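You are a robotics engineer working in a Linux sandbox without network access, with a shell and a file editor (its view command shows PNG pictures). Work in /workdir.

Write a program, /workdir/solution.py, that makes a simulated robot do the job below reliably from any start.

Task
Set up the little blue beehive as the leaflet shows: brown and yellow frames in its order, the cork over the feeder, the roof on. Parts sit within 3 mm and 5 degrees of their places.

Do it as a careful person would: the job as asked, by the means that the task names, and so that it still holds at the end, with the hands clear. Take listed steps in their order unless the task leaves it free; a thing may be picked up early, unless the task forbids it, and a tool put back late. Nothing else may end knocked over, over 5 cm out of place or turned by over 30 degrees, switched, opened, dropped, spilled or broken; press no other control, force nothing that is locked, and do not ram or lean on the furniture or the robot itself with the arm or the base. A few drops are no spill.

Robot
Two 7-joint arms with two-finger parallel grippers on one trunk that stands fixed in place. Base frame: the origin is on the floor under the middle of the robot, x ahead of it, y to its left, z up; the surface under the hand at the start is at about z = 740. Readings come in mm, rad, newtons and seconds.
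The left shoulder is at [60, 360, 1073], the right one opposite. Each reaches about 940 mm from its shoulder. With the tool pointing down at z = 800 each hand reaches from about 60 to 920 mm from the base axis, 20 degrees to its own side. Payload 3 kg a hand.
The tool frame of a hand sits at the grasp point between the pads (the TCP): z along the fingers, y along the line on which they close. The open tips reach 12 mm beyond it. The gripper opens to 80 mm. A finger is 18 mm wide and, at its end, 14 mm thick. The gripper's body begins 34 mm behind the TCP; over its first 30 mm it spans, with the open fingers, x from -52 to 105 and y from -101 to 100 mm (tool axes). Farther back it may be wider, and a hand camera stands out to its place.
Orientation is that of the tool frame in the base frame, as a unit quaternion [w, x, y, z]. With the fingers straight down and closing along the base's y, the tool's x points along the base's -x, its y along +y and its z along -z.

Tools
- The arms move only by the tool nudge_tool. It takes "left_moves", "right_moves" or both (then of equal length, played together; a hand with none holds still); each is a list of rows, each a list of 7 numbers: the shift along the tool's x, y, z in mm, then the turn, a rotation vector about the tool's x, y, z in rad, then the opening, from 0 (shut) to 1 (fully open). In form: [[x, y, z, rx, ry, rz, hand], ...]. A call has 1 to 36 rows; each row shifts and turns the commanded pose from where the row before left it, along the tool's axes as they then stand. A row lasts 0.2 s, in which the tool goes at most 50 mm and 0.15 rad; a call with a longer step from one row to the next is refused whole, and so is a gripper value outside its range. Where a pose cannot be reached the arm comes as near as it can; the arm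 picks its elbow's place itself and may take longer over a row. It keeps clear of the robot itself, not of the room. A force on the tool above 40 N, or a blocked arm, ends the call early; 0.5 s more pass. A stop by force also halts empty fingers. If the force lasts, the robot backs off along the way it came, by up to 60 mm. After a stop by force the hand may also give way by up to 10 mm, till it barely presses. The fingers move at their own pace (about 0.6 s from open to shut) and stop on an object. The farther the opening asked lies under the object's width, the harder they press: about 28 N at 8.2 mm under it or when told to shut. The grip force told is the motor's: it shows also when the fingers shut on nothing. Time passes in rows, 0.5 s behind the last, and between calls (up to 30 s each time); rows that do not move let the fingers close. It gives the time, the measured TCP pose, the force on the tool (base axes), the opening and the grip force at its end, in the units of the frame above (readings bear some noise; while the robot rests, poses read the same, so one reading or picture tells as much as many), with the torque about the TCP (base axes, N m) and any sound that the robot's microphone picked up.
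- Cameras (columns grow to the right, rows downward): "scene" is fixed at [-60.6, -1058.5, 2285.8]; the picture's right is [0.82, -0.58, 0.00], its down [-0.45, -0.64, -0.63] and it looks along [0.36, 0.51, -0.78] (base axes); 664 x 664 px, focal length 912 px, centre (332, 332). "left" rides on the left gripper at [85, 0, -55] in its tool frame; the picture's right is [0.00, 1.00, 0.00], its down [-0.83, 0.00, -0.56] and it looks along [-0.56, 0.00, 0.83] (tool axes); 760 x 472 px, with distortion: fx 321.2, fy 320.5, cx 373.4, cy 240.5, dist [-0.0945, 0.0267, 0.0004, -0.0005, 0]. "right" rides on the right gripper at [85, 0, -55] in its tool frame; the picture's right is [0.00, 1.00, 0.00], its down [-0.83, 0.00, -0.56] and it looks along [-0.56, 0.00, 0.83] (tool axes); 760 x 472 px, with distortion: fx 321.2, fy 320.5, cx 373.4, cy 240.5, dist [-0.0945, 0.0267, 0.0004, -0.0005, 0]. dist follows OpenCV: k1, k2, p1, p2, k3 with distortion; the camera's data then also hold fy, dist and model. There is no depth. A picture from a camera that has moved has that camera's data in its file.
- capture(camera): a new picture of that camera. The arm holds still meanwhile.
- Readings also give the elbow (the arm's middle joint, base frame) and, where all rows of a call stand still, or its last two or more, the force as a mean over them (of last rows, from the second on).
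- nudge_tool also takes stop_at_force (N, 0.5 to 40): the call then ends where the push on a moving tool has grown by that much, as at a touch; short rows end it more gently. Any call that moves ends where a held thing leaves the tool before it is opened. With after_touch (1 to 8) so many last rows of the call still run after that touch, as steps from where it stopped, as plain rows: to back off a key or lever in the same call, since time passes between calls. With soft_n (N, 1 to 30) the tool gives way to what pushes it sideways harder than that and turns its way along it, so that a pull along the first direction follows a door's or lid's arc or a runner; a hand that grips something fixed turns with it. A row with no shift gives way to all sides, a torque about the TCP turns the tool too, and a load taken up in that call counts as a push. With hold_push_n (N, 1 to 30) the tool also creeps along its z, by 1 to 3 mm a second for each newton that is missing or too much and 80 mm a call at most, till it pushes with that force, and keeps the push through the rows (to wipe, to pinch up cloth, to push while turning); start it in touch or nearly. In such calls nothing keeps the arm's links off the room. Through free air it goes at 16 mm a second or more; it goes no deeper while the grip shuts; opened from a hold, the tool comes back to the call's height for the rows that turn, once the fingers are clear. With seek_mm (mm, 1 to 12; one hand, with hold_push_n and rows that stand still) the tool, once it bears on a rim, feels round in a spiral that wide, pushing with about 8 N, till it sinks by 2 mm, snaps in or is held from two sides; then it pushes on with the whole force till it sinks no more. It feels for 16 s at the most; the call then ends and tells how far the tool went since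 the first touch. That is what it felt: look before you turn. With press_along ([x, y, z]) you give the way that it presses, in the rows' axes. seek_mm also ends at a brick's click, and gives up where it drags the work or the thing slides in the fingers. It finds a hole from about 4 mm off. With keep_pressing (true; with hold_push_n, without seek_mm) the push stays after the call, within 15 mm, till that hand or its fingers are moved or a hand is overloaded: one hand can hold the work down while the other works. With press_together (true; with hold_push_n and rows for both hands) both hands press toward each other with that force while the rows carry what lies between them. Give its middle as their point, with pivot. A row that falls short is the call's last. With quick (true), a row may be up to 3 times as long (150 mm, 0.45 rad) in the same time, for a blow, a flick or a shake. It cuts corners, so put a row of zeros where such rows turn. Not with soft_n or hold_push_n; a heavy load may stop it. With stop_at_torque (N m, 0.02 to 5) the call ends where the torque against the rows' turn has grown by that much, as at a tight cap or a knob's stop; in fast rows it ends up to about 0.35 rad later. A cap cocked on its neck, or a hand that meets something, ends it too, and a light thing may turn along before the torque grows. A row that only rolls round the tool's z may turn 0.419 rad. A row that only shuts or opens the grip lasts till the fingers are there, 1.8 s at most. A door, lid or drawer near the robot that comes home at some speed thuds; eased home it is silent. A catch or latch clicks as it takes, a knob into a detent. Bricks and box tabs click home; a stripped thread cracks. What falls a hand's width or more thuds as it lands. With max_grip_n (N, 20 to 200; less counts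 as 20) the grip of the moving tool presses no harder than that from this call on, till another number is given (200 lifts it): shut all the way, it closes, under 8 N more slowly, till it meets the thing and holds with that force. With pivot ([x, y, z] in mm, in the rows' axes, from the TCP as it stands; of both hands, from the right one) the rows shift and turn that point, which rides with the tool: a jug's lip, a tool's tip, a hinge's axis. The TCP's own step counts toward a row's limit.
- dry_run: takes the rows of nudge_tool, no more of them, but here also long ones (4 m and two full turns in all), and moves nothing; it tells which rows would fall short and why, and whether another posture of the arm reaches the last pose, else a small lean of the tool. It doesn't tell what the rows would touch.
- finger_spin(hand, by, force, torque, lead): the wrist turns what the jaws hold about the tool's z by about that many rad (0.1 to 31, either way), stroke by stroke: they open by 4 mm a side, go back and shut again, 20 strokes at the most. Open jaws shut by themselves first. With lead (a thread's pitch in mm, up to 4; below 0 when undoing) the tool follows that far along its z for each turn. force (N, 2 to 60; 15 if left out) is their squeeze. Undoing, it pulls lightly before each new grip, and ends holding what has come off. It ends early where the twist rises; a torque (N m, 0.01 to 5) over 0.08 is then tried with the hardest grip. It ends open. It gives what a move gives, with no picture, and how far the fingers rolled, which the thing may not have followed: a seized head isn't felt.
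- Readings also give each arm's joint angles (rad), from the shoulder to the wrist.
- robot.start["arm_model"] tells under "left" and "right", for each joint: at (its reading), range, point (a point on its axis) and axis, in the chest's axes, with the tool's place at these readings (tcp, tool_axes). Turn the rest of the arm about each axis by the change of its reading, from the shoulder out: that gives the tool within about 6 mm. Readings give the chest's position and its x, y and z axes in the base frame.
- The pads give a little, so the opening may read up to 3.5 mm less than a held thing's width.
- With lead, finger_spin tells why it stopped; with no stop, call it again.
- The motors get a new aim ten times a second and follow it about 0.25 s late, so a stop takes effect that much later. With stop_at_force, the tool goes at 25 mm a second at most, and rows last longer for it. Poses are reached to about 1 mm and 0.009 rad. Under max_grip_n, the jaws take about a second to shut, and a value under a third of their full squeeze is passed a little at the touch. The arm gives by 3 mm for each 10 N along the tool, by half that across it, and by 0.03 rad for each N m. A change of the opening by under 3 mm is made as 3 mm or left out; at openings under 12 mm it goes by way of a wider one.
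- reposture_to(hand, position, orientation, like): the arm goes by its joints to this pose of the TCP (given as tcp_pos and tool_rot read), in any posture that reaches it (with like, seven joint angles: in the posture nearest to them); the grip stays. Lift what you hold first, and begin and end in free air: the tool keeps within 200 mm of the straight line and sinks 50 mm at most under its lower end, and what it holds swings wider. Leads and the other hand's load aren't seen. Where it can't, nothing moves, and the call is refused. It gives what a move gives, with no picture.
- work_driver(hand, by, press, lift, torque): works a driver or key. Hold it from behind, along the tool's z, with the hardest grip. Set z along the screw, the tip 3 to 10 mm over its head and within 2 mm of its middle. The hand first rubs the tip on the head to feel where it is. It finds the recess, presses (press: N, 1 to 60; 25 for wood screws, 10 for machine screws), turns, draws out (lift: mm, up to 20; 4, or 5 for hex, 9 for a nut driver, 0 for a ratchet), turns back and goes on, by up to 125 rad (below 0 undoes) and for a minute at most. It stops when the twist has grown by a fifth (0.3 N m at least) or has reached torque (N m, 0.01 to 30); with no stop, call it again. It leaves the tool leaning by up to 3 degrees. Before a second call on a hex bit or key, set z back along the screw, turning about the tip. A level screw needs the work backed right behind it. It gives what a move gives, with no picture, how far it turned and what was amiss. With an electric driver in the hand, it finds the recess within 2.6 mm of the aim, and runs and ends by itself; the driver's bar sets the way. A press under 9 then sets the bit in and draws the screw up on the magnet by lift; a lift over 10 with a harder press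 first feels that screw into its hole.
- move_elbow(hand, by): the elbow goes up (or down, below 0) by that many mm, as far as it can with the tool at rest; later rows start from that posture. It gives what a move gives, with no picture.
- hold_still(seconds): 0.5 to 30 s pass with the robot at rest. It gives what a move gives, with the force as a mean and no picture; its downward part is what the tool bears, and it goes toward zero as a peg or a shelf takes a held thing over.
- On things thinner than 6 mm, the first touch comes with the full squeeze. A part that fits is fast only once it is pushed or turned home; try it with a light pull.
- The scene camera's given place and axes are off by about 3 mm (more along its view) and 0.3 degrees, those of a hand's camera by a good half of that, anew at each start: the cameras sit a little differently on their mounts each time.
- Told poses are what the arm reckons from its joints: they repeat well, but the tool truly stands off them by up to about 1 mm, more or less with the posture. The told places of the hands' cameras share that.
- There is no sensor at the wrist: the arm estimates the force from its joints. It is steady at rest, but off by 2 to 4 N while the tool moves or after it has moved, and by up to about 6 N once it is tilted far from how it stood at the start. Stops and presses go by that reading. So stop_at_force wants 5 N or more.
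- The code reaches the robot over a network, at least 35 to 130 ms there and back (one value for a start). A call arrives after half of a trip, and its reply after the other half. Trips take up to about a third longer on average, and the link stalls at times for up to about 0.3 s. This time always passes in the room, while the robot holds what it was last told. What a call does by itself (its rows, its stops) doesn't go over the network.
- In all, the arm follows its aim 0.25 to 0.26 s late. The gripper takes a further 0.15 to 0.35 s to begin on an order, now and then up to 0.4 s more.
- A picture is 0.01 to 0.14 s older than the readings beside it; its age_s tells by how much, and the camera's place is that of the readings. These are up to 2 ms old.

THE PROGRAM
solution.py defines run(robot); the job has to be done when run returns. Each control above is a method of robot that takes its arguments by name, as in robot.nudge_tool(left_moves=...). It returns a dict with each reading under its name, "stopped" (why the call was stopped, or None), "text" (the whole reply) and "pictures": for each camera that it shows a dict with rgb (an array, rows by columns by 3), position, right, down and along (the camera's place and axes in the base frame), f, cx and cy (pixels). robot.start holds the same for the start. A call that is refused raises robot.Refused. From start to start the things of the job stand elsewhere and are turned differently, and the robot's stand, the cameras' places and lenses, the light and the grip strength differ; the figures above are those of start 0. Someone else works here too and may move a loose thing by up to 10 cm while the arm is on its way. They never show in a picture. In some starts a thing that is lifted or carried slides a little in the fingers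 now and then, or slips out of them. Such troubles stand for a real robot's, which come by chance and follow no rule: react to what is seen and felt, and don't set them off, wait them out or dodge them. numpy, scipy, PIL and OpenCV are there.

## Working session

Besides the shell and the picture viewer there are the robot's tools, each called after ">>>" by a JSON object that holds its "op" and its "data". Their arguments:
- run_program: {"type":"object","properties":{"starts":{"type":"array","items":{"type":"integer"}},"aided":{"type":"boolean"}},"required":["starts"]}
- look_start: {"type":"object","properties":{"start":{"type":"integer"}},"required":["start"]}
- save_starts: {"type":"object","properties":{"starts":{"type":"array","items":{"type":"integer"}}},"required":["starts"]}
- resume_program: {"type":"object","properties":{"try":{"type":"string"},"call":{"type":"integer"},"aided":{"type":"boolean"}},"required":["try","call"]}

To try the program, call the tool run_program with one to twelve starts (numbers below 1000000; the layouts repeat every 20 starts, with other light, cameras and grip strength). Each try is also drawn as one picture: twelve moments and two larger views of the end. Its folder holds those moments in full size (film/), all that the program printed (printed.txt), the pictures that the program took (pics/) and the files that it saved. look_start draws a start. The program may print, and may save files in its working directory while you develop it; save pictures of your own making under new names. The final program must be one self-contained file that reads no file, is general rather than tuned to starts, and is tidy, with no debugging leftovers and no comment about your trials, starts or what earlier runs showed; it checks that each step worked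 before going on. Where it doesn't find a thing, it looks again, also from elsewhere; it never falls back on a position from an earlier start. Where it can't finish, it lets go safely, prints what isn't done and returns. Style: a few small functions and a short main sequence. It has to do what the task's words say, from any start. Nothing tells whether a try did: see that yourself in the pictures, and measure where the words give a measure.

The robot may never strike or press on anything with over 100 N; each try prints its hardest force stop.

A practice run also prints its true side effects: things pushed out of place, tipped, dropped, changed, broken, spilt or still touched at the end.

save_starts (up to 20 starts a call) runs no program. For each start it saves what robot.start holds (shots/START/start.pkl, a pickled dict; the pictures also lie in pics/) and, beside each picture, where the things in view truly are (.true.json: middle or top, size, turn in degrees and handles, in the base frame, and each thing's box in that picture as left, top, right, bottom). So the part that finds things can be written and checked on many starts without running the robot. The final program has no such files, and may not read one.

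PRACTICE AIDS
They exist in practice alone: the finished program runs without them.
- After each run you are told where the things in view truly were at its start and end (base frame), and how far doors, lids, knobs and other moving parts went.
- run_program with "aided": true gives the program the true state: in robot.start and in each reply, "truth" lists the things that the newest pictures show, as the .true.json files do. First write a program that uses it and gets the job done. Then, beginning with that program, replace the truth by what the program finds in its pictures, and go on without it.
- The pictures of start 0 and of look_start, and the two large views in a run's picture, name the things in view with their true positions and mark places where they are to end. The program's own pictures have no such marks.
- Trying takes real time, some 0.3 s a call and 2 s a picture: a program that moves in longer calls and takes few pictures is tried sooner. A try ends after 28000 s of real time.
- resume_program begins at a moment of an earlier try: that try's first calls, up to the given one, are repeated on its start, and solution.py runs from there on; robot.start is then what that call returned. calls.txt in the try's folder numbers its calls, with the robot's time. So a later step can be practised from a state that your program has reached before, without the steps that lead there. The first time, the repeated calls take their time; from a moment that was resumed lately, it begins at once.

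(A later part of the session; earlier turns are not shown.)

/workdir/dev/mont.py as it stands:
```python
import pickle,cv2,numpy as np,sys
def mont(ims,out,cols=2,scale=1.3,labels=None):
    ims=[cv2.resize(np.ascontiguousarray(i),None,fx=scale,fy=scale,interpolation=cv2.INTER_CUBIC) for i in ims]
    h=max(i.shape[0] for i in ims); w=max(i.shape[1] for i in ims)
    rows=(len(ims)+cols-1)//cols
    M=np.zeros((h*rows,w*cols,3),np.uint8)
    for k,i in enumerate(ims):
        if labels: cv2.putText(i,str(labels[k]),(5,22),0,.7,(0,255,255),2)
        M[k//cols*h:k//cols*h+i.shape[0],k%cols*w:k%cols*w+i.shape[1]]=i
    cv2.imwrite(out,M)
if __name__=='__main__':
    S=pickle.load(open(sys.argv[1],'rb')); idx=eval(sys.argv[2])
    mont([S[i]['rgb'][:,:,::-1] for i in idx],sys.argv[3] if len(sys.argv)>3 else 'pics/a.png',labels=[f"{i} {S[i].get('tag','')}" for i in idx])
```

```bash
cd /workdir; python3 - <<'E'
import pickle,glob,numpy as np
np.set_printoptions(suppress=True,precision=2,linewidth=200)
L=[pickle.load(open(f,'rb')) for f in sorted(glob.glob('runs/007_*/servo.pkl'))[:3]]
c=0
for r in zip(*L): c+=r[0][0]; print(round(c,2),*[x[1] for x in r])
E
python3 - <<'E'
import sys; sys.path.insert(0,'/workdir/dev')
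from lib import *
ims=[];lab=[]
for f in sorted(glob.glob('/workdir/runs/00[67]_*/shots.pkl')):
    S=pickle.load(open(f,'rb')); ims+=[S[0]['rgb'][:,:,::-1]]; lab.append(f.split('/')[3])
ims.append(S[15]['rgb'][:,:,::-1]); lab.append('left')
mont(ims,'/workdir/pics/a.png',3,.85,lab)
E
```

```text
0.05 [ 0.    0.2   0.   -0.   -0.11 -0.11] [-0.    0.    0.1  -0.   -0.11  0.  ] [ 0.    0.3  -0.1   0.   -0.11  0.  ]
0.1 [ 0.    0.2   0.   -0.   -0.11 -0.11] [-0.    0.    0.1  -0.   -0.11  0.  ] [-0.    0.3   0.    0.   -0.11  0.  ]
0.4 [ 0.5   0.3   0.1   0.   -0.11  0.  ] [-0.    0.    0.1  -0.   -0.11  0.  ] [-0.    0.3   0.    0.   -0.11  0.  ]
0.7 [ 0.5   0.3   0.1   0.   -0.11  0.  ] [-0.    0.    0.1  -0.   -0.11  0.  ] [-0.    0.3   0.    0.   -0.11  0.  ]
1.0 [ 1.3   0.2  -0.    0.   -0.11  0.  ] [ 0.9   0.5  -0.1  -0.   -0.11  0.  ] [-0.    0.3   0.    0.   -0.11  0.  ]
0.7 [ 1.3   0.2  -0.    0.   -0.11  0.  ] [ 1.    0.5   0.   -0.   -0.11  0.  ] [ 0.    0.3  -0.1   0.   -0.11  0.  ]
0.4 [ 0.2   0.6   0.2   0.   -0.11  0.  ] [ 0.2  -0.    0.1  -0.   -0.11  0.  ] [-0.    0.3   0.    0.   -0.11  0.  ]
0.1 [ 0.2   0.6   0.1   0.   -0.11  0.  ] [ 0.2  -0.    0.   -0.   -0.11  0.  ] [-0.    0.3   0.    0.   -0.11  0.  ]
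1.1 [ 1.4   0.   -0.1   0.   -0.11  0.  ] [ 0.9   0.4   0.1  -0.   -0.11  0.  ] [ 1.6   0.    0.01  0.   -0.11  0.  ]
2.1 [ 2.3  -0.2  -0.2   0.   -0.11  0.  ] [ 2.3  -0.    0.01 -0.   -0.11  0.  ] [ 1.6   0.    0.11  0.   -0.11  0.  ]
1.1 [ 1.3   0.4  -0.    0.   -0.11  0.  ] [ 0.9   0.3   0.1  -0.   -0.11  0.  ] [ 1.5   0.    0.11  0.   -0.11  0.  ]
0.1 [ 0.3   0.3   0.1   0.   -0.11  0.  ] [ 0.3  -0.1   0.1  -0.   -0.11  0.  ] [ 0.2   0.5  -0.1   0.   -0.11  0.  ]
5.1 [ 5.7   0.2   0.19  0.   -0.11  0.  ] [ 5.5   0.29  0.12 -0.   -0.11  0.  ] [ 4.7   0.4  -0.48  0.   -0.11  0.  ]
0.1 [ 0.5   0.4   0.1   0.   -0.11  0.  ] [ 0.1  -0.    0.   -0.   -0.11  0.  ] [-0.2   0.3  -0.    0.   -0.11  0.  ]
```

View /workdir/pics/a.png

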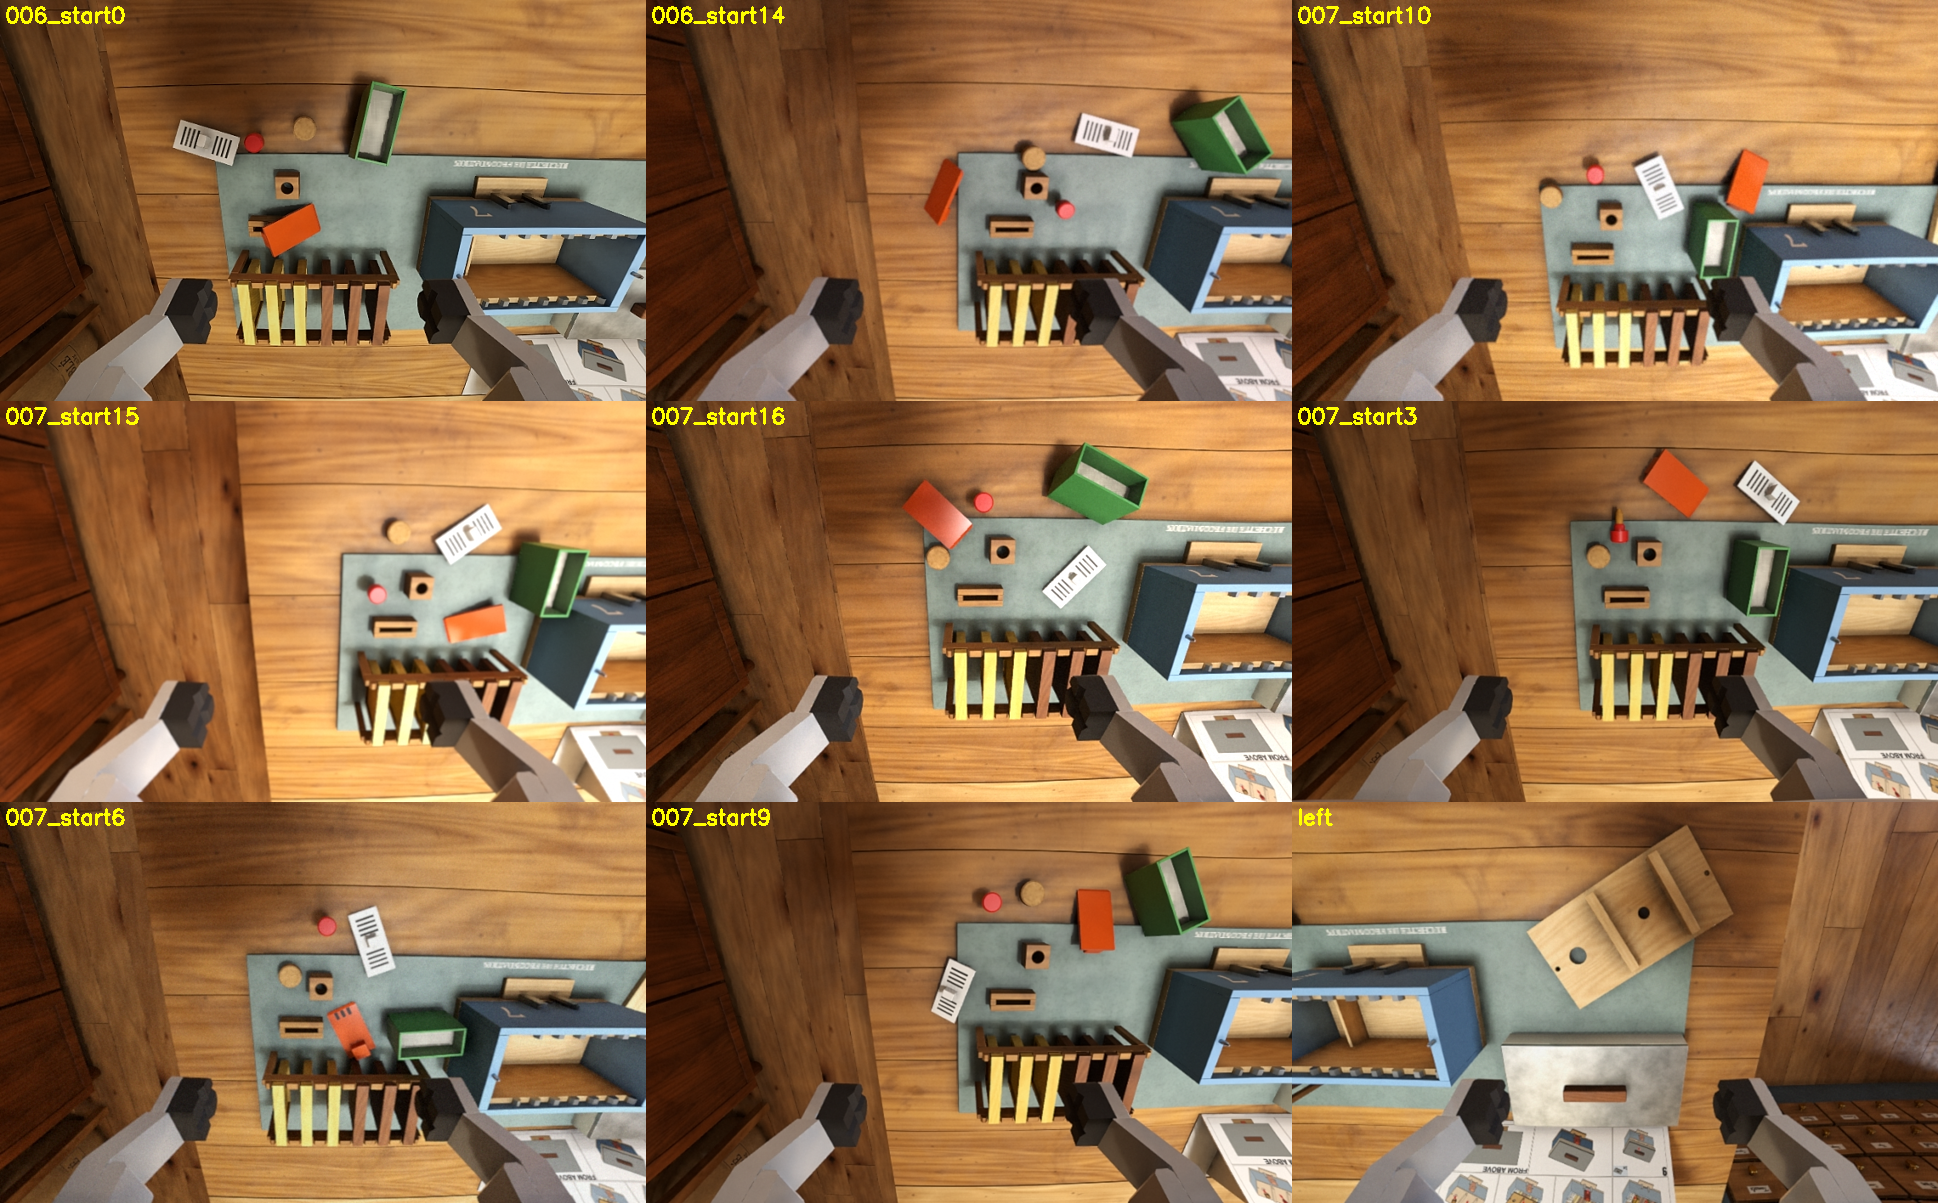

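```bash
cd /workdir && ls -la . src dev runs && cat src/a_geometry.py src/b_models.py
```

```text
.:
total 56
drwxr-xr-x  8 agent agent  4096 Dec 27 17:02 .
drwxr-xr-x 22 root  root   4096 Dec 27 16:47 ..
drwxr-xr-x  2 agent agent  4096 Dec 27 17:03 dev
drwxr-xr-x  2 agent agent  4096 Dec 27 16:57 pics
drwxr-xr-x 14 agent agent  4096 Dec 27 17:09 runs
drwxr-xr-x 22 agent agent  4096 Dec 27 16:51 shots
-rw-r--r--  1 agent agent 18029 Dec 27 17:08 solution.py
drwxr-xr-x  2 agent agent  4096 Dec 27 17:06 src
drwxr-xr-x  3 agent agent  4096 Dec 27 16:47 start0

dev:
total 28
drwxr-xr-x 2 agent agent 4096 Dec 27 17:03 .
drwxr-xr-x 8 agent agent 4096 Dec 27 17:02 ..
-rw-r--r-- 1 agent agent 2024 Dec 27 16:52 base.py
-rw-r--r-- 1 agent agent 3544 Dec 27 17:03 lib.py
-rw-r--r-- 1 agent agent 1950 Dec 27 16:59 meas.py
-rw-r--r-- 1 agent agent  775 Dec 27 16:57 mont.py
-rw-r--r-- 1 agent agent 1073 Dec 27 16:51 truth.py

runs:
total 56
drwxr-xr-x 14 agent agent 4096 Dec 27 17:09 .
drwxr-xr-x  8 agent agent 4096 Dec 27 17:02 ..
drwxr-xr-x  4 agent agent 4096 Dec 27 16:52 002_start3
drwxr-xr-x  4 agent agent 4096 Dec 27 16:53 003_start3
drwxr-xr-x  3 agent agent 4096 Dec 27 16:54 004_start7
drwxr-xr-x  4 agent agent 4096 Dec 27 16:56 005_start7
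drwxr-xr-x  4 agent agent 4096 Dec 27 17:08 006_start0
drwxr-xr-x  4 agent agent 4096 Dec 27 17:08 006_start14
drwxr-xr-x  4 agent agent 4096 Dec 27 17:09 007_start10
drwxr-xr-x  4 agent agent 4096 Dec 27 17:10 007_start15
drwxr-xr-x  4 agent agent 4096 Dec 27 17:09 007_start16
drwxr-xr-x  4 agent agent 4096 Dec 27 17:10 007_start3
drwxr-xr-x  4 agent agent 4096 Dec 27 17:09 007_start6
drwxr-xr-x  4 agent agent 4096 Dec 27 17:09 007_start9

src:
total 32
drwxr-xr-x 2 agent agent 4096 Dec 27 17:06 .
drwxr-xr-x 8 agent agent 4096 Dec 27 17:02 ..
-rw-r--r-- 1 agent agent 4916 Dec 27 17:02 a_geometry.py
-rw-r--r-- 1 agent agent 2479 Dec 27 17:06 b_models.py
-rw-r--r-- 1 agent agent 5765 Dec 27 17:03 c_vision.py
-rw-r--r-- 1 agent agent 3448 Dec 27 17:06 d_arm.py
"""Sets up the little blue mating hive as its leaflet shows.

Every part is a small solid model. It is found by fitting the model's edges to the pictures of the
hand cameras, taken with a grasp that is free both where it lies and where it goes, measured again
in the fingers, set down by feel and checked in its place. Lengths are in mm, angles in degrees,
and a pose is a 4 x 4 matrix.
"""
from itertools import product

import cv2
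import numpy as np
from scipy.spatial import ConvexHull
from scipy.spatial.transform import Rotation

X, Y, Z = np.eye(3)


# ---------------------------------------------------------------- poses

def unit(v):
    return np.asarray(v, float) / np.linalg.norm(v, axis=-1, keepdims=True)


def pose(rotation=np.eye(3), position=(0, 0, 0)):
    result = np.eye(4)
    result[:3, :3], result[:3, 3] = rotation, position
    return result


def shift(x=0.0, y=0.0, z=0.0):
    return pose(position=(x, y, z))


def turn(axis, degrees):
    return pose(Rotation.from_rotvec(unit(axis) * degrees, degrees=True).as_matrix())


def twist(steps):
    """The poses that shift by steps[..., :3] and turn by the rotation vectors steps[..., 3:]."""
    steps = np.asarray(steps, float)
    result = np.tile(np.eye(4), steps.shape[:-1] + (1, 1))
    result[..., :3, :3] = Rotation.from_rotvec(steps[..., 3:], degrees=True).as_matrix()
    result[..., :3, 3] = steps[..., :3]
    return result


def untwist(a):
    return np.r_[a[:3, 3], Rotation.from_matrix(a[:3, :3]).as_rotvec(degrees=True)]


def inv(a):
    return np.linalg.inv(a)


def apply(a, points):
    return points @ np.swapaxes(a[..., :3, :3], -1, -2) + a[..., None, :3, 3]


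def gap(a, b):
    """The distance and the angle between two poses."""
    step = untwist(inv(a) @ b)
    return np.linalg.norm(step[:3]), np.linalg.norm(step[3:])


def swing(a, b):
    """The shortest turn that takes direction a to direction b."""
    return pose(Rotation.align_vectors([b], [a])[0].as_matrix())


# ---------------------------------------------------------------- solids

def box(xs, ys, zs):
    """The corners of a box; a single number stands for a range from minus it to plus it."""
    return np.array(list(product(*[(-r, r) if np.isscalar(r) else r for r in (xs, ys, zs)])), float)


def rod(*rings, y=0.0):
    """The corners of an upright round solid through rings of (radius, height)."""
    angles = np.arange(24) * np.pi / 12
    return np.array([(r * np.cos(a), y + r * np.sin(a), z) for r, z in rings for a in angles])


def hull_edges(hull, spacing):
    """Points along the edges of a convex solid: rows of place, direction and both face normals."""
    rows = []
    for i, k in product(range(len(hull.simplices)), range(3)):
        j = hull.neighbors[i, k]
        first, second = hull.equations[[i, j], :3]
        if i < j and first @ second < 0.999:
            a, b = hull.points[np.delete(hull.simplices[i], k)]
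            count = max(1, round(np.linalg.norm(b - a) / spacing))
            rows += [(a + (b - a) * (n + 0.5) / count, unit(b - a), first, second) for n in range(count)]
    return np.array(rows)


class Shape:
    """A body made of convex solids. Marks (holes, slits) only add their top outline to its edges,
    and blanks only add to its bulk."""

    def __init__(self, solids, marks=(), blanks=(), spacing=3.0):
        self.solids = [*solids, *blanks]
        self.corners = np.vstack(self.solids)
        self.middle = (self.corners.min(0) + self.corners.max(0)) / 2
        self.radius = np.linalg.norm(self.corners - self.middle, axis=1).max()
        hulls = [ConvexHull(s) for s in self.solids]
        self.planes = [np.unique(h.equations.round(5), axis=0) for h in hulls]
        self.wire = np.vstack([self.corners, *[hull_edges(h, spacing)[:, 0] for h in hulls]])
        edges = np.vstack([hull_edges(h, spacing) for h in hulls[:len(solids)]])
        filled = sum(self.distance(edges[:, 0] + 0.2 * (a * edges[:, 2] + b * edges[:, 3])) < 0
                     for a, b in product((-1, 1), repeat=2))
        outlines = [hull_edges(ConvexHull(m), spacing) for m in marks]
        self.edges = np.vstack([edges[filled % 2 == 1], *[e[e[:, 2:, 2].max(1) > 0.99] for e in outlines]])

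    def distance(self, points):
        """How far points lie outside the body (below 0: inside)."""
        return np.min([(points @ p[:, :3].T + p[:, 3]).max(-1) for p in self.planes], axis=0)

    def hides(self, points, eye):
        """Which points the body hides from an eye."""
        hidden = np.zeros(len(points), bool)
        for p in self.planes:
            near, far = points @ p[:, :3].T + p[:, 3] + 0.15, p[:, :3] @ eye + p[:, 3] + 0.15
            cut = near / (near - far + 1e-9)
            enter = np.where(near > 0, np.where(far > 0, 2, cut), 0).max(1)
            leave = np.where((near <= 0) & (far > 0), cut, 1).min(1)
            hidden |= enter < leave
        return hidden


# ---------------------------------------------------------------- the kit
# The hive's axes: origin under the middle of its body, entrance toward -x, feeder toward -y.

def pair(solid, axis):
    """A solid and its mirror image across an axis."""
    return [solid, solid * (1 - 2 * axis)]


SLOTS = (100, 69, 38, 7, -24, -55)
RACK_SLOTS = [shift(50, -215 - 40 * k, 6) for k in range(6)]

HIVE = Shape(
    [box(69, 133, (0, 16)), *pair(box((59, 69), 133, (16, 119)), X), *pair(box(59, (119, 133), (16, 119)), Y),
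     *pair(box((50, 59), 119, (16, 106)), X), box(50, (-71, -66), (16, 49)), box((-105, -69), 60, (0, 10)),
     *pair(box((-79, -77), (20, 34.5), (10, 55)), Y)],
    blanks=[*pair(rod((3, 119), (3, 130), (1.5, 133), y=126), Y), *pair(box((50, 59), (-74, 119), (106, 112)), X),
            *pair(box((-77, -69), (27, 34.5), (10, 55)), Y)], spacing=4)
BOARD = Shape(
    [box(175, 470, (-12, 0)), box((-74, -46), (-420, -350), (0, 20)), box((-146, -112), (-373, -339), (0, 34)),
     *[box((x, x + 9), (-435, -195), (76, 88)) for x in (-9, 100)],
     *[box((x, x + 9), (y, y + 10), (0, 76)) for x in (-9, 100) for y in (-435, -205)]], spacing=8)
FEEDER = Shape([*pair(box(48, (19, 22), (0, 74)), Y), *pair(box((45, 48), 19, (0, 74)), X), box(45, 19, (0, 41))])
LID = Shape([box(48, 22, (4, 7.5)), box(6, 8.5, (7.5, 26))], blanks=[box(44, 18, (0, 4))],
            marks=[m for x in (15, 22, 29, 36) for m in pair(box((x - 1.5, x + 1.5), 14, (7, 7.5)), X)])
FRAME = Shape([box(58, 8, (82, 91)), *pair(box((39, 46), 6, (0, 82)), X), box(39, 6, (0, 6))],
              blanks=[box(39, 2, (6, 82))])
GATE = Shape([box(3, 25, (0, 92)), box((-20, -3), 13, (66, 91))])
CROWN = Shape([box(69, 133, (0, 8)), box(60, (-36, -22), (8, 30)), box(60, (62, 76), (8, 30))], spacing=4,
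              marks=[rod((r, 0), (r, 8), y=y) for r, y in ((3.8, -126), (3.8, 126), (12.2, -90), (8.7, 22))])
CORK = Shape([rod((17, 8), (17, 23), (15.5, 24)), rod((11, 0), (11, 8))])
PLUG = Shape([rod((13, 30), (13, 45), (11.5, 46)), rod((7.5, 22), (7.5, 30)), rod((5, 0), (5, 22))])
ROOF = Shape([box(80.5, 144.5, (0, 44)), box(10, 50, (44, 64))], spacing=4)

FINGER = Shape([box(9, (0, 14), (-6, 12)), np.vstack([box(9.5, (0, 15), (-6, -5)), box(10.5, (8, 27), (-42, -34))])])
PALM = Shape([np.vstack([box(20, 101, (-35, -34)), box(32, 104, (-100, -60))]), rod((50, -100), (55, -260))], spacing=8)
CAMERA = Shape([box((65, 107), 20, (-78, -34)), box((20, 70), 10, (-115, -60))], spacing=8)
```

```bash
cd /workdir && cat src/c_vision.py src/d_arm.py && cat dev/lib.py dev/mont.py dev/truth.py && cat /tmp/main.py
```

```text
# ---------------------------------------------------------------- seeing

def sample(image, pixels):
    """The values of an image at any array of pixels; 0 beyond its border."""
    flat = pixels.reshape(-1, 2).astype(np.float32)
    grid = np.resize(flat, (len(flat) // 1024 + 1, 1024, 2))
    values = cv2.remap(image, grid, None, cv2.INTER_LINEAR)
    return values.reshape(-1, *image.shape[2:])[:len(flat)].reshape(pixels.shape[:-1] + image.shape[2:])


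class View:
    """One picture of a hand camera. Bodies are the (shape, pose) pairs that rode with the hand."""

    def __init__(self, picture, mount=np.eye(4), bodies=()):
        axes = Rotation.from_matrix(np.c_[picture["right"], picture["down"], picture["along"]])
        self.camera = pose(axes.as_matrix(), picture["position"]) @ mount
        self.focus = np.array([picture["f"], picture.get("fy", picture["f"])])
        self.centre = np.array([picture["cx"], picture["cy"]])
        self.lens = picture.get("dist", np.zeros(5))
        self.bodies = list(bodies)
        self.rgb = cv2.GaussianBlur(np.float32(picture["rgb"]), (0, 0), 0.8)
        light = np.log(self.rgb + 40)
        self.slopes = [cv2.Sobel(light, -1, dx, 1 - dx, scale=1 / 8) for dx in (1, 0)]

    def project(self, points):
        local = (points - self.camera[:3, 3]) @ self.camera[:3, :3]
        flat = np.clip(local[..., :2] / np.maximum(local[..., 2:], 1), -2, 2)
        x, y = flat[..., 0], flat[..., 1]
        k1, k2, p1, p2, k3 = self.lens
        r = x * x + y * y
        gain = 1 + r * (k1 + r * (k2 + r * k3)) + 2 * p1 * y + 2 * p2 * x
        return np.stack([x * gain + p2 * r, y * gain + p1 * r], -1) * self.focus + self.centre

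    def outline(self, points, directions):
        """The pixels of edge points and the picture's normals to their edges."""
        pixels = self.project(points)
        return pixels, unit((self.project(points + 0.5 * directions) - pixels)[..., ::-1] * (1, -1) + 1e-9)

    def visible(self, points, bodies):
        pixels = self.project(points)
        seen = ((pixels > 4) & (pixels < np.array(self.rgb.shape[1::-1]) - 5)).all(1)
        for shape, place in [*bodies, *self.bodies]:
            back = inv(place)
            seen[seen] = ~shape.hides(apply(back, points[seen]), (back @ self.camera)[:3, 3])
        return seen

    def edges_of(self, shape, place, others=()):
        """The edge points of a shape that show in this view, and their directions (shape's axes)."""
        points, directions, first, second = shape.edges.transpose(1, 0, 2)
        sight = unit((inv(place) @ self.camera)[:3, 3] - points)
        sharp = (first * second).sum(1) < 0.5
        rim = (first * sight).sum(1) * (second * sight).sum(1) < 0
        keep = (sharp | rim) & (abs((directions * sight).sum(1)) < 0.97)
        keep[keep] = self.visible(apply(place, points[keep]), [(shape, place), *others])
        return points[keep], directions[keep]

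    def contrast(self, pixels, normals):
        """How clearly, from 0 to 1, an edge with these normals runs through these pixels."""
        gx, gy = (sample(slope, pixels) for slope in self.slopes)
        nx, ny = normals[..., :1], normals[..., 1:]
        across = np.linalg.norm(gx * nx + gy * ny, axis=-1)
        along = np.linalg.norm(gx * ny - gy * nx, axis=-1)
        strength = np.maximum(across - 1.5 * along, 0)
        return strength / (strength + 0.04)

    def nearest_edges(self, pixels, normals, reach):
        """For each pixel, the offset along its normal to the likeliest edge, and that edge's contrast."""
        offsets = np.arange(-reach - 0.5, reach + 0.6, 0.5)
        side = normals[:, None, ::-1] * (1.2, -1.2)
        line = pixels[:, None] + offsets[:, None] * normals[:, None]
        profile = sum(self.contrast(line + k * side, normals[:, None]) for k in (-1, 0, 1)) / 3
        before, here, after = profile[:, :-2], profile[:, 1:-1], profile[:, 2:]
        peaks = here * (here >= before) * (here > after)
        best = np.arange(len(pixels)), (peaks * np.exp(-(offsets[1:-1] / reach) ** 2)).argmax(1)
        fine = (after - before)[best] / np.maximum((2 * here - before - after)[best], 1e-6) / 4
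        return offsets[1:-1][best[1]] + np.clip(fine, -0.25, 0.25), peaks[best]


def edge_equations(view, points, directions, motions, reach):
    """Weighted linear equations for how much of each small motion brings edge points onto the picture's edges."""
    pixels, normals = view.outline(points, directions)
    offsets, contrast = view.nearest_edges(pixels, normals, reach)
    rates = ((view.project(apply(motions, points)) - pixels) * normals).sum(-1).T / 0.01
    weights = contrast / np.sqrt(1 + (offsets / (0.25 * reach)) ** 2)
    return rates * weights[:, None], offsets * weights


NUDGES = twist(0.01 * np.eye(6))


def fit(shape, start, views, spread, others=(), reaches=(6, 6, 4, 4, 2.5, 2.5, 2, 2)):
    """The pose near start at which a shape's edges lie on those of the views. Spread tells, for
    the three shifts and three turns along the shape's axes, how far off start may be."""
    place, stiffness = start, np.diag(1.5 / np.asarray(spread, float))
    for step, reach in enumerate(reaches):
        if step % 2 == 0:
            seen = [view.edges_of(shape, place, others) for view in views]
        equations = [edge_equations(view, apply(place, points), directions @ place[:3, :3].T,
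                                    place @ NUDGES @ inv(place), reach)
                     for view, (points, directions) in zip(views, seen) if len(points)]
        rates, offsets = zip(*equations, (stiffness, stiffness @ untwist(inv(place) @ start)))
        place = place @ twist(np.linalg.lstsq(np.vstack(rates), np.hstack(offsets), rcond=None)[0])
    return place


# ---------------------------------------------------------------- the arms

DOWN = turn(Y, 180)
LENS = np.array([85.0, 0.0, -55.0])


class Trouble(Exception):
    """A step went wrong; the message tells how."""


def upright(position, yaw=0.0, lean=0.0):
    """A tool pose with the fingers down, leaning away from the camera's side by lean."""
    return shift(*position) @ turn(Z, yaw) @ turn(Y, -lean) @ DOWN


def hand_bodies(tool, opening):
    """The fingers and the palm as (shape, pose) pairs."""
    return [(FINGER, tool @ turn(Z, side) @ shift(y=opening / 2)) for side in (0, 180)] + [(PALM, tool)]


class Arm:
    def __init__(self, robot, name):
        self.robot, self.name, self.reading = robot, name, robot.start
        self.side = 1 if name == "left" else -1
        chest = np.array(robot.start["chest position"])
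        self.shoulder = chest + np.array(robot.start["arm_model"][name]["point"][0]) @ robot.start["chest axes"]
        self.opening = 80.0
        self.mount = np.eye(4)

    @property
    def tool(self):
        rotation = Rotation.from_quat(np.roll(self.reading[self.name + "_tool_rot"], -1))
        return pose(rotation.as_matrix(), self.reading[self.name + "_tcp_pos"])

    @property
    def width(self):
        return self.reading[self.name + "_grip_width"]

    def bearing(self, position):
        return np.degrees(np.arctan2(*(position[:2] - self.shoulder[:2])[::-1]))

    def coordinates(self, tool):
        """A pose as position, tilt and yaw, with the yaw counted within the wrist's range."""
        tilt = swing(-Z, tool[:3, 2])
        yaw = untwist(inv(tilt) @ tool @ DOWN)[5]
        middle = self.bearing(tool[:3, 3]) - 45 * self.side
        return np.r_[tool[:3, 3], untwist(tilt)[3:5], middle + (yaw - middle + 180) % 360 - 180]

    def rows(self, start, goals, pace):
        """Rows from start through the goals, at most pace mm and 7 degrees each."""
        path = [start]
        for goal in goals:
            a, b = self.coordinates(path[-1]), self.coordinates(goal)
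            count = int(max(np.linalg.norm((b - a)[:3]) / pace, np.linalg.norm((b - a)[3:]) / 7)) + 1
            path += [twist([*c[:5], 0]) @ turn(Z, c[5]) @ DOWN for c in np.linspace(a, b, count + 1)[1:]]
        steps = [untwist(inv(a) @ b) for a, b in zip(path, path[1:])]
        return [[*s[:3].tolist(), *np.radians(s[3:]).tolist(), self.opening / 80] for s in steps]

    def play(self, rows, **options):
        for first in range(0, len(rows), 36):
            self.reading = self.robot.nudge_tool(**{self.name + "_moves": rows[first:first + 36]}, **options)
            if self.reading["stopped"]:
                break
        return self.reading["stopped"]

    def still(self, count):
        return [[0, 0, 0, 0, 0, 0, self.opening / 80]] * count

    def move(self, *goals, pace=40, **options):
        return self.play(self.rows(self.tool, goals, pace) + self.still(1), **options)

    def look(self):
        picture = self.robot.capture(camera=self.name)["pictures"][self.name]
        return View(picture, self.mount, hand_bodies(self.tool, self.width))

    def vantage(self, target, height, yaw, slant=25):
        """A tool pose at a height from which the camera sees target slant degrees off the vertical."""
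        back = (height - LENS[2] - target[2]) * np.tan(np.radians(slant)) - LENS[0]
        return shift(target[0], target[1], height) @ turn(Z, yaw) @ shift(-back) @ DOWN
import sys,glob,pickle,json
sys.path.insert(0,'/workdir/dev')
for f in sorted(glob.glob('/workdir/src/*.py')): exec(compile(open(f).read(),f,'exec'),globals())
from mont import mont
np.set_printoptions(suppress=True,precision=2,linewidth=160)
def overlay(view,items,size=640,others=(),pad=1.25,gamma=.75,focus=None):
    px=[view.project(apply(p,view.edges_of(s,p,others)[0])) for s,p in items]
    allp=np.vstack(px) if focus is None else view.project(focus)
    if len(allp)<2: allp=np.array([[0,0],[760,472]])
    c=(allp.min(0)+allp.max(0))/2; k=size/(pad*np.ptp(allp,axis=0).max()+10)
    M=np.float32([[k,0,size/2-c[0]*k],[0,k,size/2-c[1]*k]])
    im=(255*(np.clip(cv2.warpAffine(view.rgb[:,:,::-1].copy(),M,(size,size),flags=cv2.INTER_CUBIC),0,255)/255)**gamma).astype(np.uint8)
    for q in np.vstack(px): cv2.circle(im,tuple(np.int32(((q-c)*k+size/2)*16)),20,(255,0,255),-1,cv2.LINE_AA,4)
    return im
def refine_planes(shape,obs,reach=2.5,free_pose=False):
    "obs: list of (view, place, others); prints the offset that each axis-aligned face wants"
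    keys={}; rows=[]
    E=shape.edges
    for view,place,others in obs:
        P,D=view.edges_of(shape,place,others)
        if not len(P): continue
        idx=[np.argmin(abs(E[:,0]-p).sum(1)+abs(E[:,1]-d).sum(1)) for p,d in zip(P,D)]
        W=apply(place,P); px,n=view.outline(W,D@place[:3,:3].T); off,c=view.nearest_edges(px,n,reach)
        for j,i in enumerate(idx):
            r={}
            for nn in E[i,2:]:
                a=np.argmax(abs(nn))
                if abs(nn[a])>.999: k=('xyz'[a],round(E[i,0,a],2)); v=np.eye(3)[a]
                elif abs(nn[2])<.01: k=('r',round(E[i,0,2]) if abs(E[i,1,2])<.5 else -1); v=nn
                else: continue
                r[keys.setdefault(k,len(keys))]=(view.project(W[j]+.1*place[:3,:3]@v)-px[j])@n[j]/.1
            rows.append((r,off[j],c[j]))
    A=np.zeros((len(rows),len(keys)))
    for i,(r,_,_) in enumerate(rows):
        for k,v in r.items(): A[i,k]=v
    b=np.array([r[1] for r in rows]); w0=np.array([r[2] for r in rows]); x=np.zeros(len(keys))
    for it in range(10):
        w=w0/np.sqrt(1+((A@x-b)/.5)**2); H=(A*w[:,None]).T@(A*w[:,None])+.05*np.eye(len(keys)); x=np.linalg.solve(H,(A*w[:,None]).T@(b*w))
    sd=np.sqrt(np.diag(np.linalg.inv(H)))
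    for a in 'xyzr':
        l=[f"{k[1]:g}>{(k[1] if a!='r' else 0)+x[i]:.1f}{'?' if sd[i]>.5 else ''}" for k,i in sorted(keys.items()) if k[0]==a]
        if l: print('  ',a,' '.join(l))
def joint_mount(items,shots,mount=np.eye(4)):
    "items: list of [shape, place]; refines the places and the mount together"
    views=[View(s,np.eye(4),s.get('bodies',())) for s in shots]; told=[v.camera for v in views]
    for reach in (5,5,3,3,2,2,2,2):
        n=len(items); A=[];b=[]
        for v,t in zip(views,told):
            v.camera=t@mount
            for k,(s,p) in enumerate(items):
                P,D=v.edges_of(s,p,[tuple(i) for j,i in enumerate(items) if j!=k])
                if not len(P): continue
                r,o=edge_equations(v,apply(p,P),D@p[:3,:3].T,np.vstack([p@NUDGES@inv(p),v.camera@inv(NUDGES)@inv(v.camera)]),reach)
                R=np.zeros((len(r),6*n+6)); R[:,6*k:6*k+6]=r[:,:6]; R[:,-6:]=r[:,6:]; A.append(R); b.append(o)
        A.append(np.eye(6*n+6)*.5); b.append(np.zeros(6*n+6))
        x=np.linalg.lstsq(np.vstack(A),np.hstack(b),rcond=None)[0]
        for k,i in enumerate(items): i[1]=i[1]@twist(x[6*k:6*k+6])
        mount=mount@twist(x[-6:])
    for v,t in zip(views,told): v.camera=t@mount
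    return mount,views
import pickle,cv2,numpy as np,sys
def mont(ims,out,cols=2,scale=1.3,labels=None):
    ims=[cv2.resize(np.ascontiguousarray(i),None,fx=scale,fy=scale,interpolation=cv2.INTER_CUBIC) for i in ims]
    h=max(i.shape[0] for i in ims); w=max(i.shape[1] for i in ims)
    rows=(len(ims)+cols-1)//cols
    M=np.zeros((h*rows,w*cols,3),np.uint8)
    for k,i in enumerate(ims):
        if labels: cv2.putText(i,str(labels[k]),(5,22),0,.7,(0,255,255),2)
        M[k//cols*h:k//cols*h+i.shape[0],k%cols*w:k%cols*w+i.shape[1]]=i
    cv2.imwrite(out,M)
if __name__=='__main__':
    S=pickle.load(open(sys.argv[1],'rb')); idx=eval(sys.argv[2])
    mont([S[i]['rgb'][:,:,::-1] for i in idx],sys.argv[3] if len(sys.argv)>3 else 'pics/a.png',labels=[f"{i} {S[i].get('tag','')}" for i in idx])
import json
def things(i):
    seen={}
    for c in ['scene','left','right']:
        for t in json.load(open(f'/workdir/shots/{i}/pics/000_{c}.true.json'))['things']:
            seen[(t['name'],tuple(t['centre']))]=t
    return [seen[k] for k in sorted(seen)]
if __name__=='__main__':
    import pickle
    T=[things(i) for i in range(20)]
    for n in sorted({t['name'] for x in T for t in x}):
        print(n)
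        for i,x in enumerate(T):
            ts=[t for t in x if t['name']==n]
            if 'frame' in n: print('  ',i,[tuple(map(int,t['centre'][:2])) for t in ts]); continue
            for t in ts: print('  ',i,*map(int,t['centre']),'yaw',int(t['yaw']),'tilt',t['tilt'],{k:v for k,v in t.items() if k not in ('name','centre','size','yaw','tilt','box','foot_top_z')} or '')
    for i in range(20):
        s=pickle.load(open(f'/workdir/shots/{i}/start.pkl','rb'))
        print(i,s['left_tcp_pos'],s['right_tcp_pos'],s['chest position'],s['chest axes'][0],s['pictures']['scene']['position'],s['pictures']['left']['f'],s['pictures']['left']['rgb'].shape)
import pickle
def run(robot):
    L,R=Arm(robot,'left'),Arm(robot,'right'); shots=[]; T={}
    def snap(a,tag):
        r=robot.capture(camera=a.name); shots.append(dict(r['pictures'][a.name],cam=a.name,tag=tag,truth=r['truth'],tcp=a.tool,width=a.width))
        for t in r['truth']:
            if 'centre' in t: T[t['name']]=np.array(t['centre'])
    def go(a,G):
        s=a.move(G); e=untwist(inv(G)@a.tool)
        if s or abs(e).max()>1.5: print(a.name,s,G[:3,3].round(),e.round(1))
    park=lambda a: go(a,upright([380,450*a.side,1100]))
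    park(L)
    for a in (R,L):
        for y in (400,130):
            go(a,upright([570,y*a.side,1090],0,-14)); snap(a,'survey')
        H=T['hive body']+[18,0,50]
        for yaw in (-50,20,90):
            go(a,a.vantage(H,1010,a.bearing(H)-yaw*a.side,28)); snap(a,'hive')
        for n in (['hive feeder','feeder lid','entrance gate','cork bung','queen cell plug'] if a is R else ['crown board','hive roof']):
            for yaw in (45,-45):
                go(a,a.vantage(T[n],940 if a is R else 990,a.bearing(T[n])+yaw,28)); snap(a,n)
        park(a)
    G=upright([650,100,1000],0,0)
    L.move(G); G=L.tool; log=[]
    for d in [0.05,0.05,0.3,0.3,0.3,-0.3,-0.3,-.3,1,1,-1,-1,5,-5]:
        L.play([[d,0,0,0,0,0,1]]+L.still(2)); log.append((d,untwist(inv(G)@L.tool).round(2)))
    pickle.dump(log,open('servo.pkl','wb'))
    pickle.dump(shots,open('shots.pkl','wb'))
```

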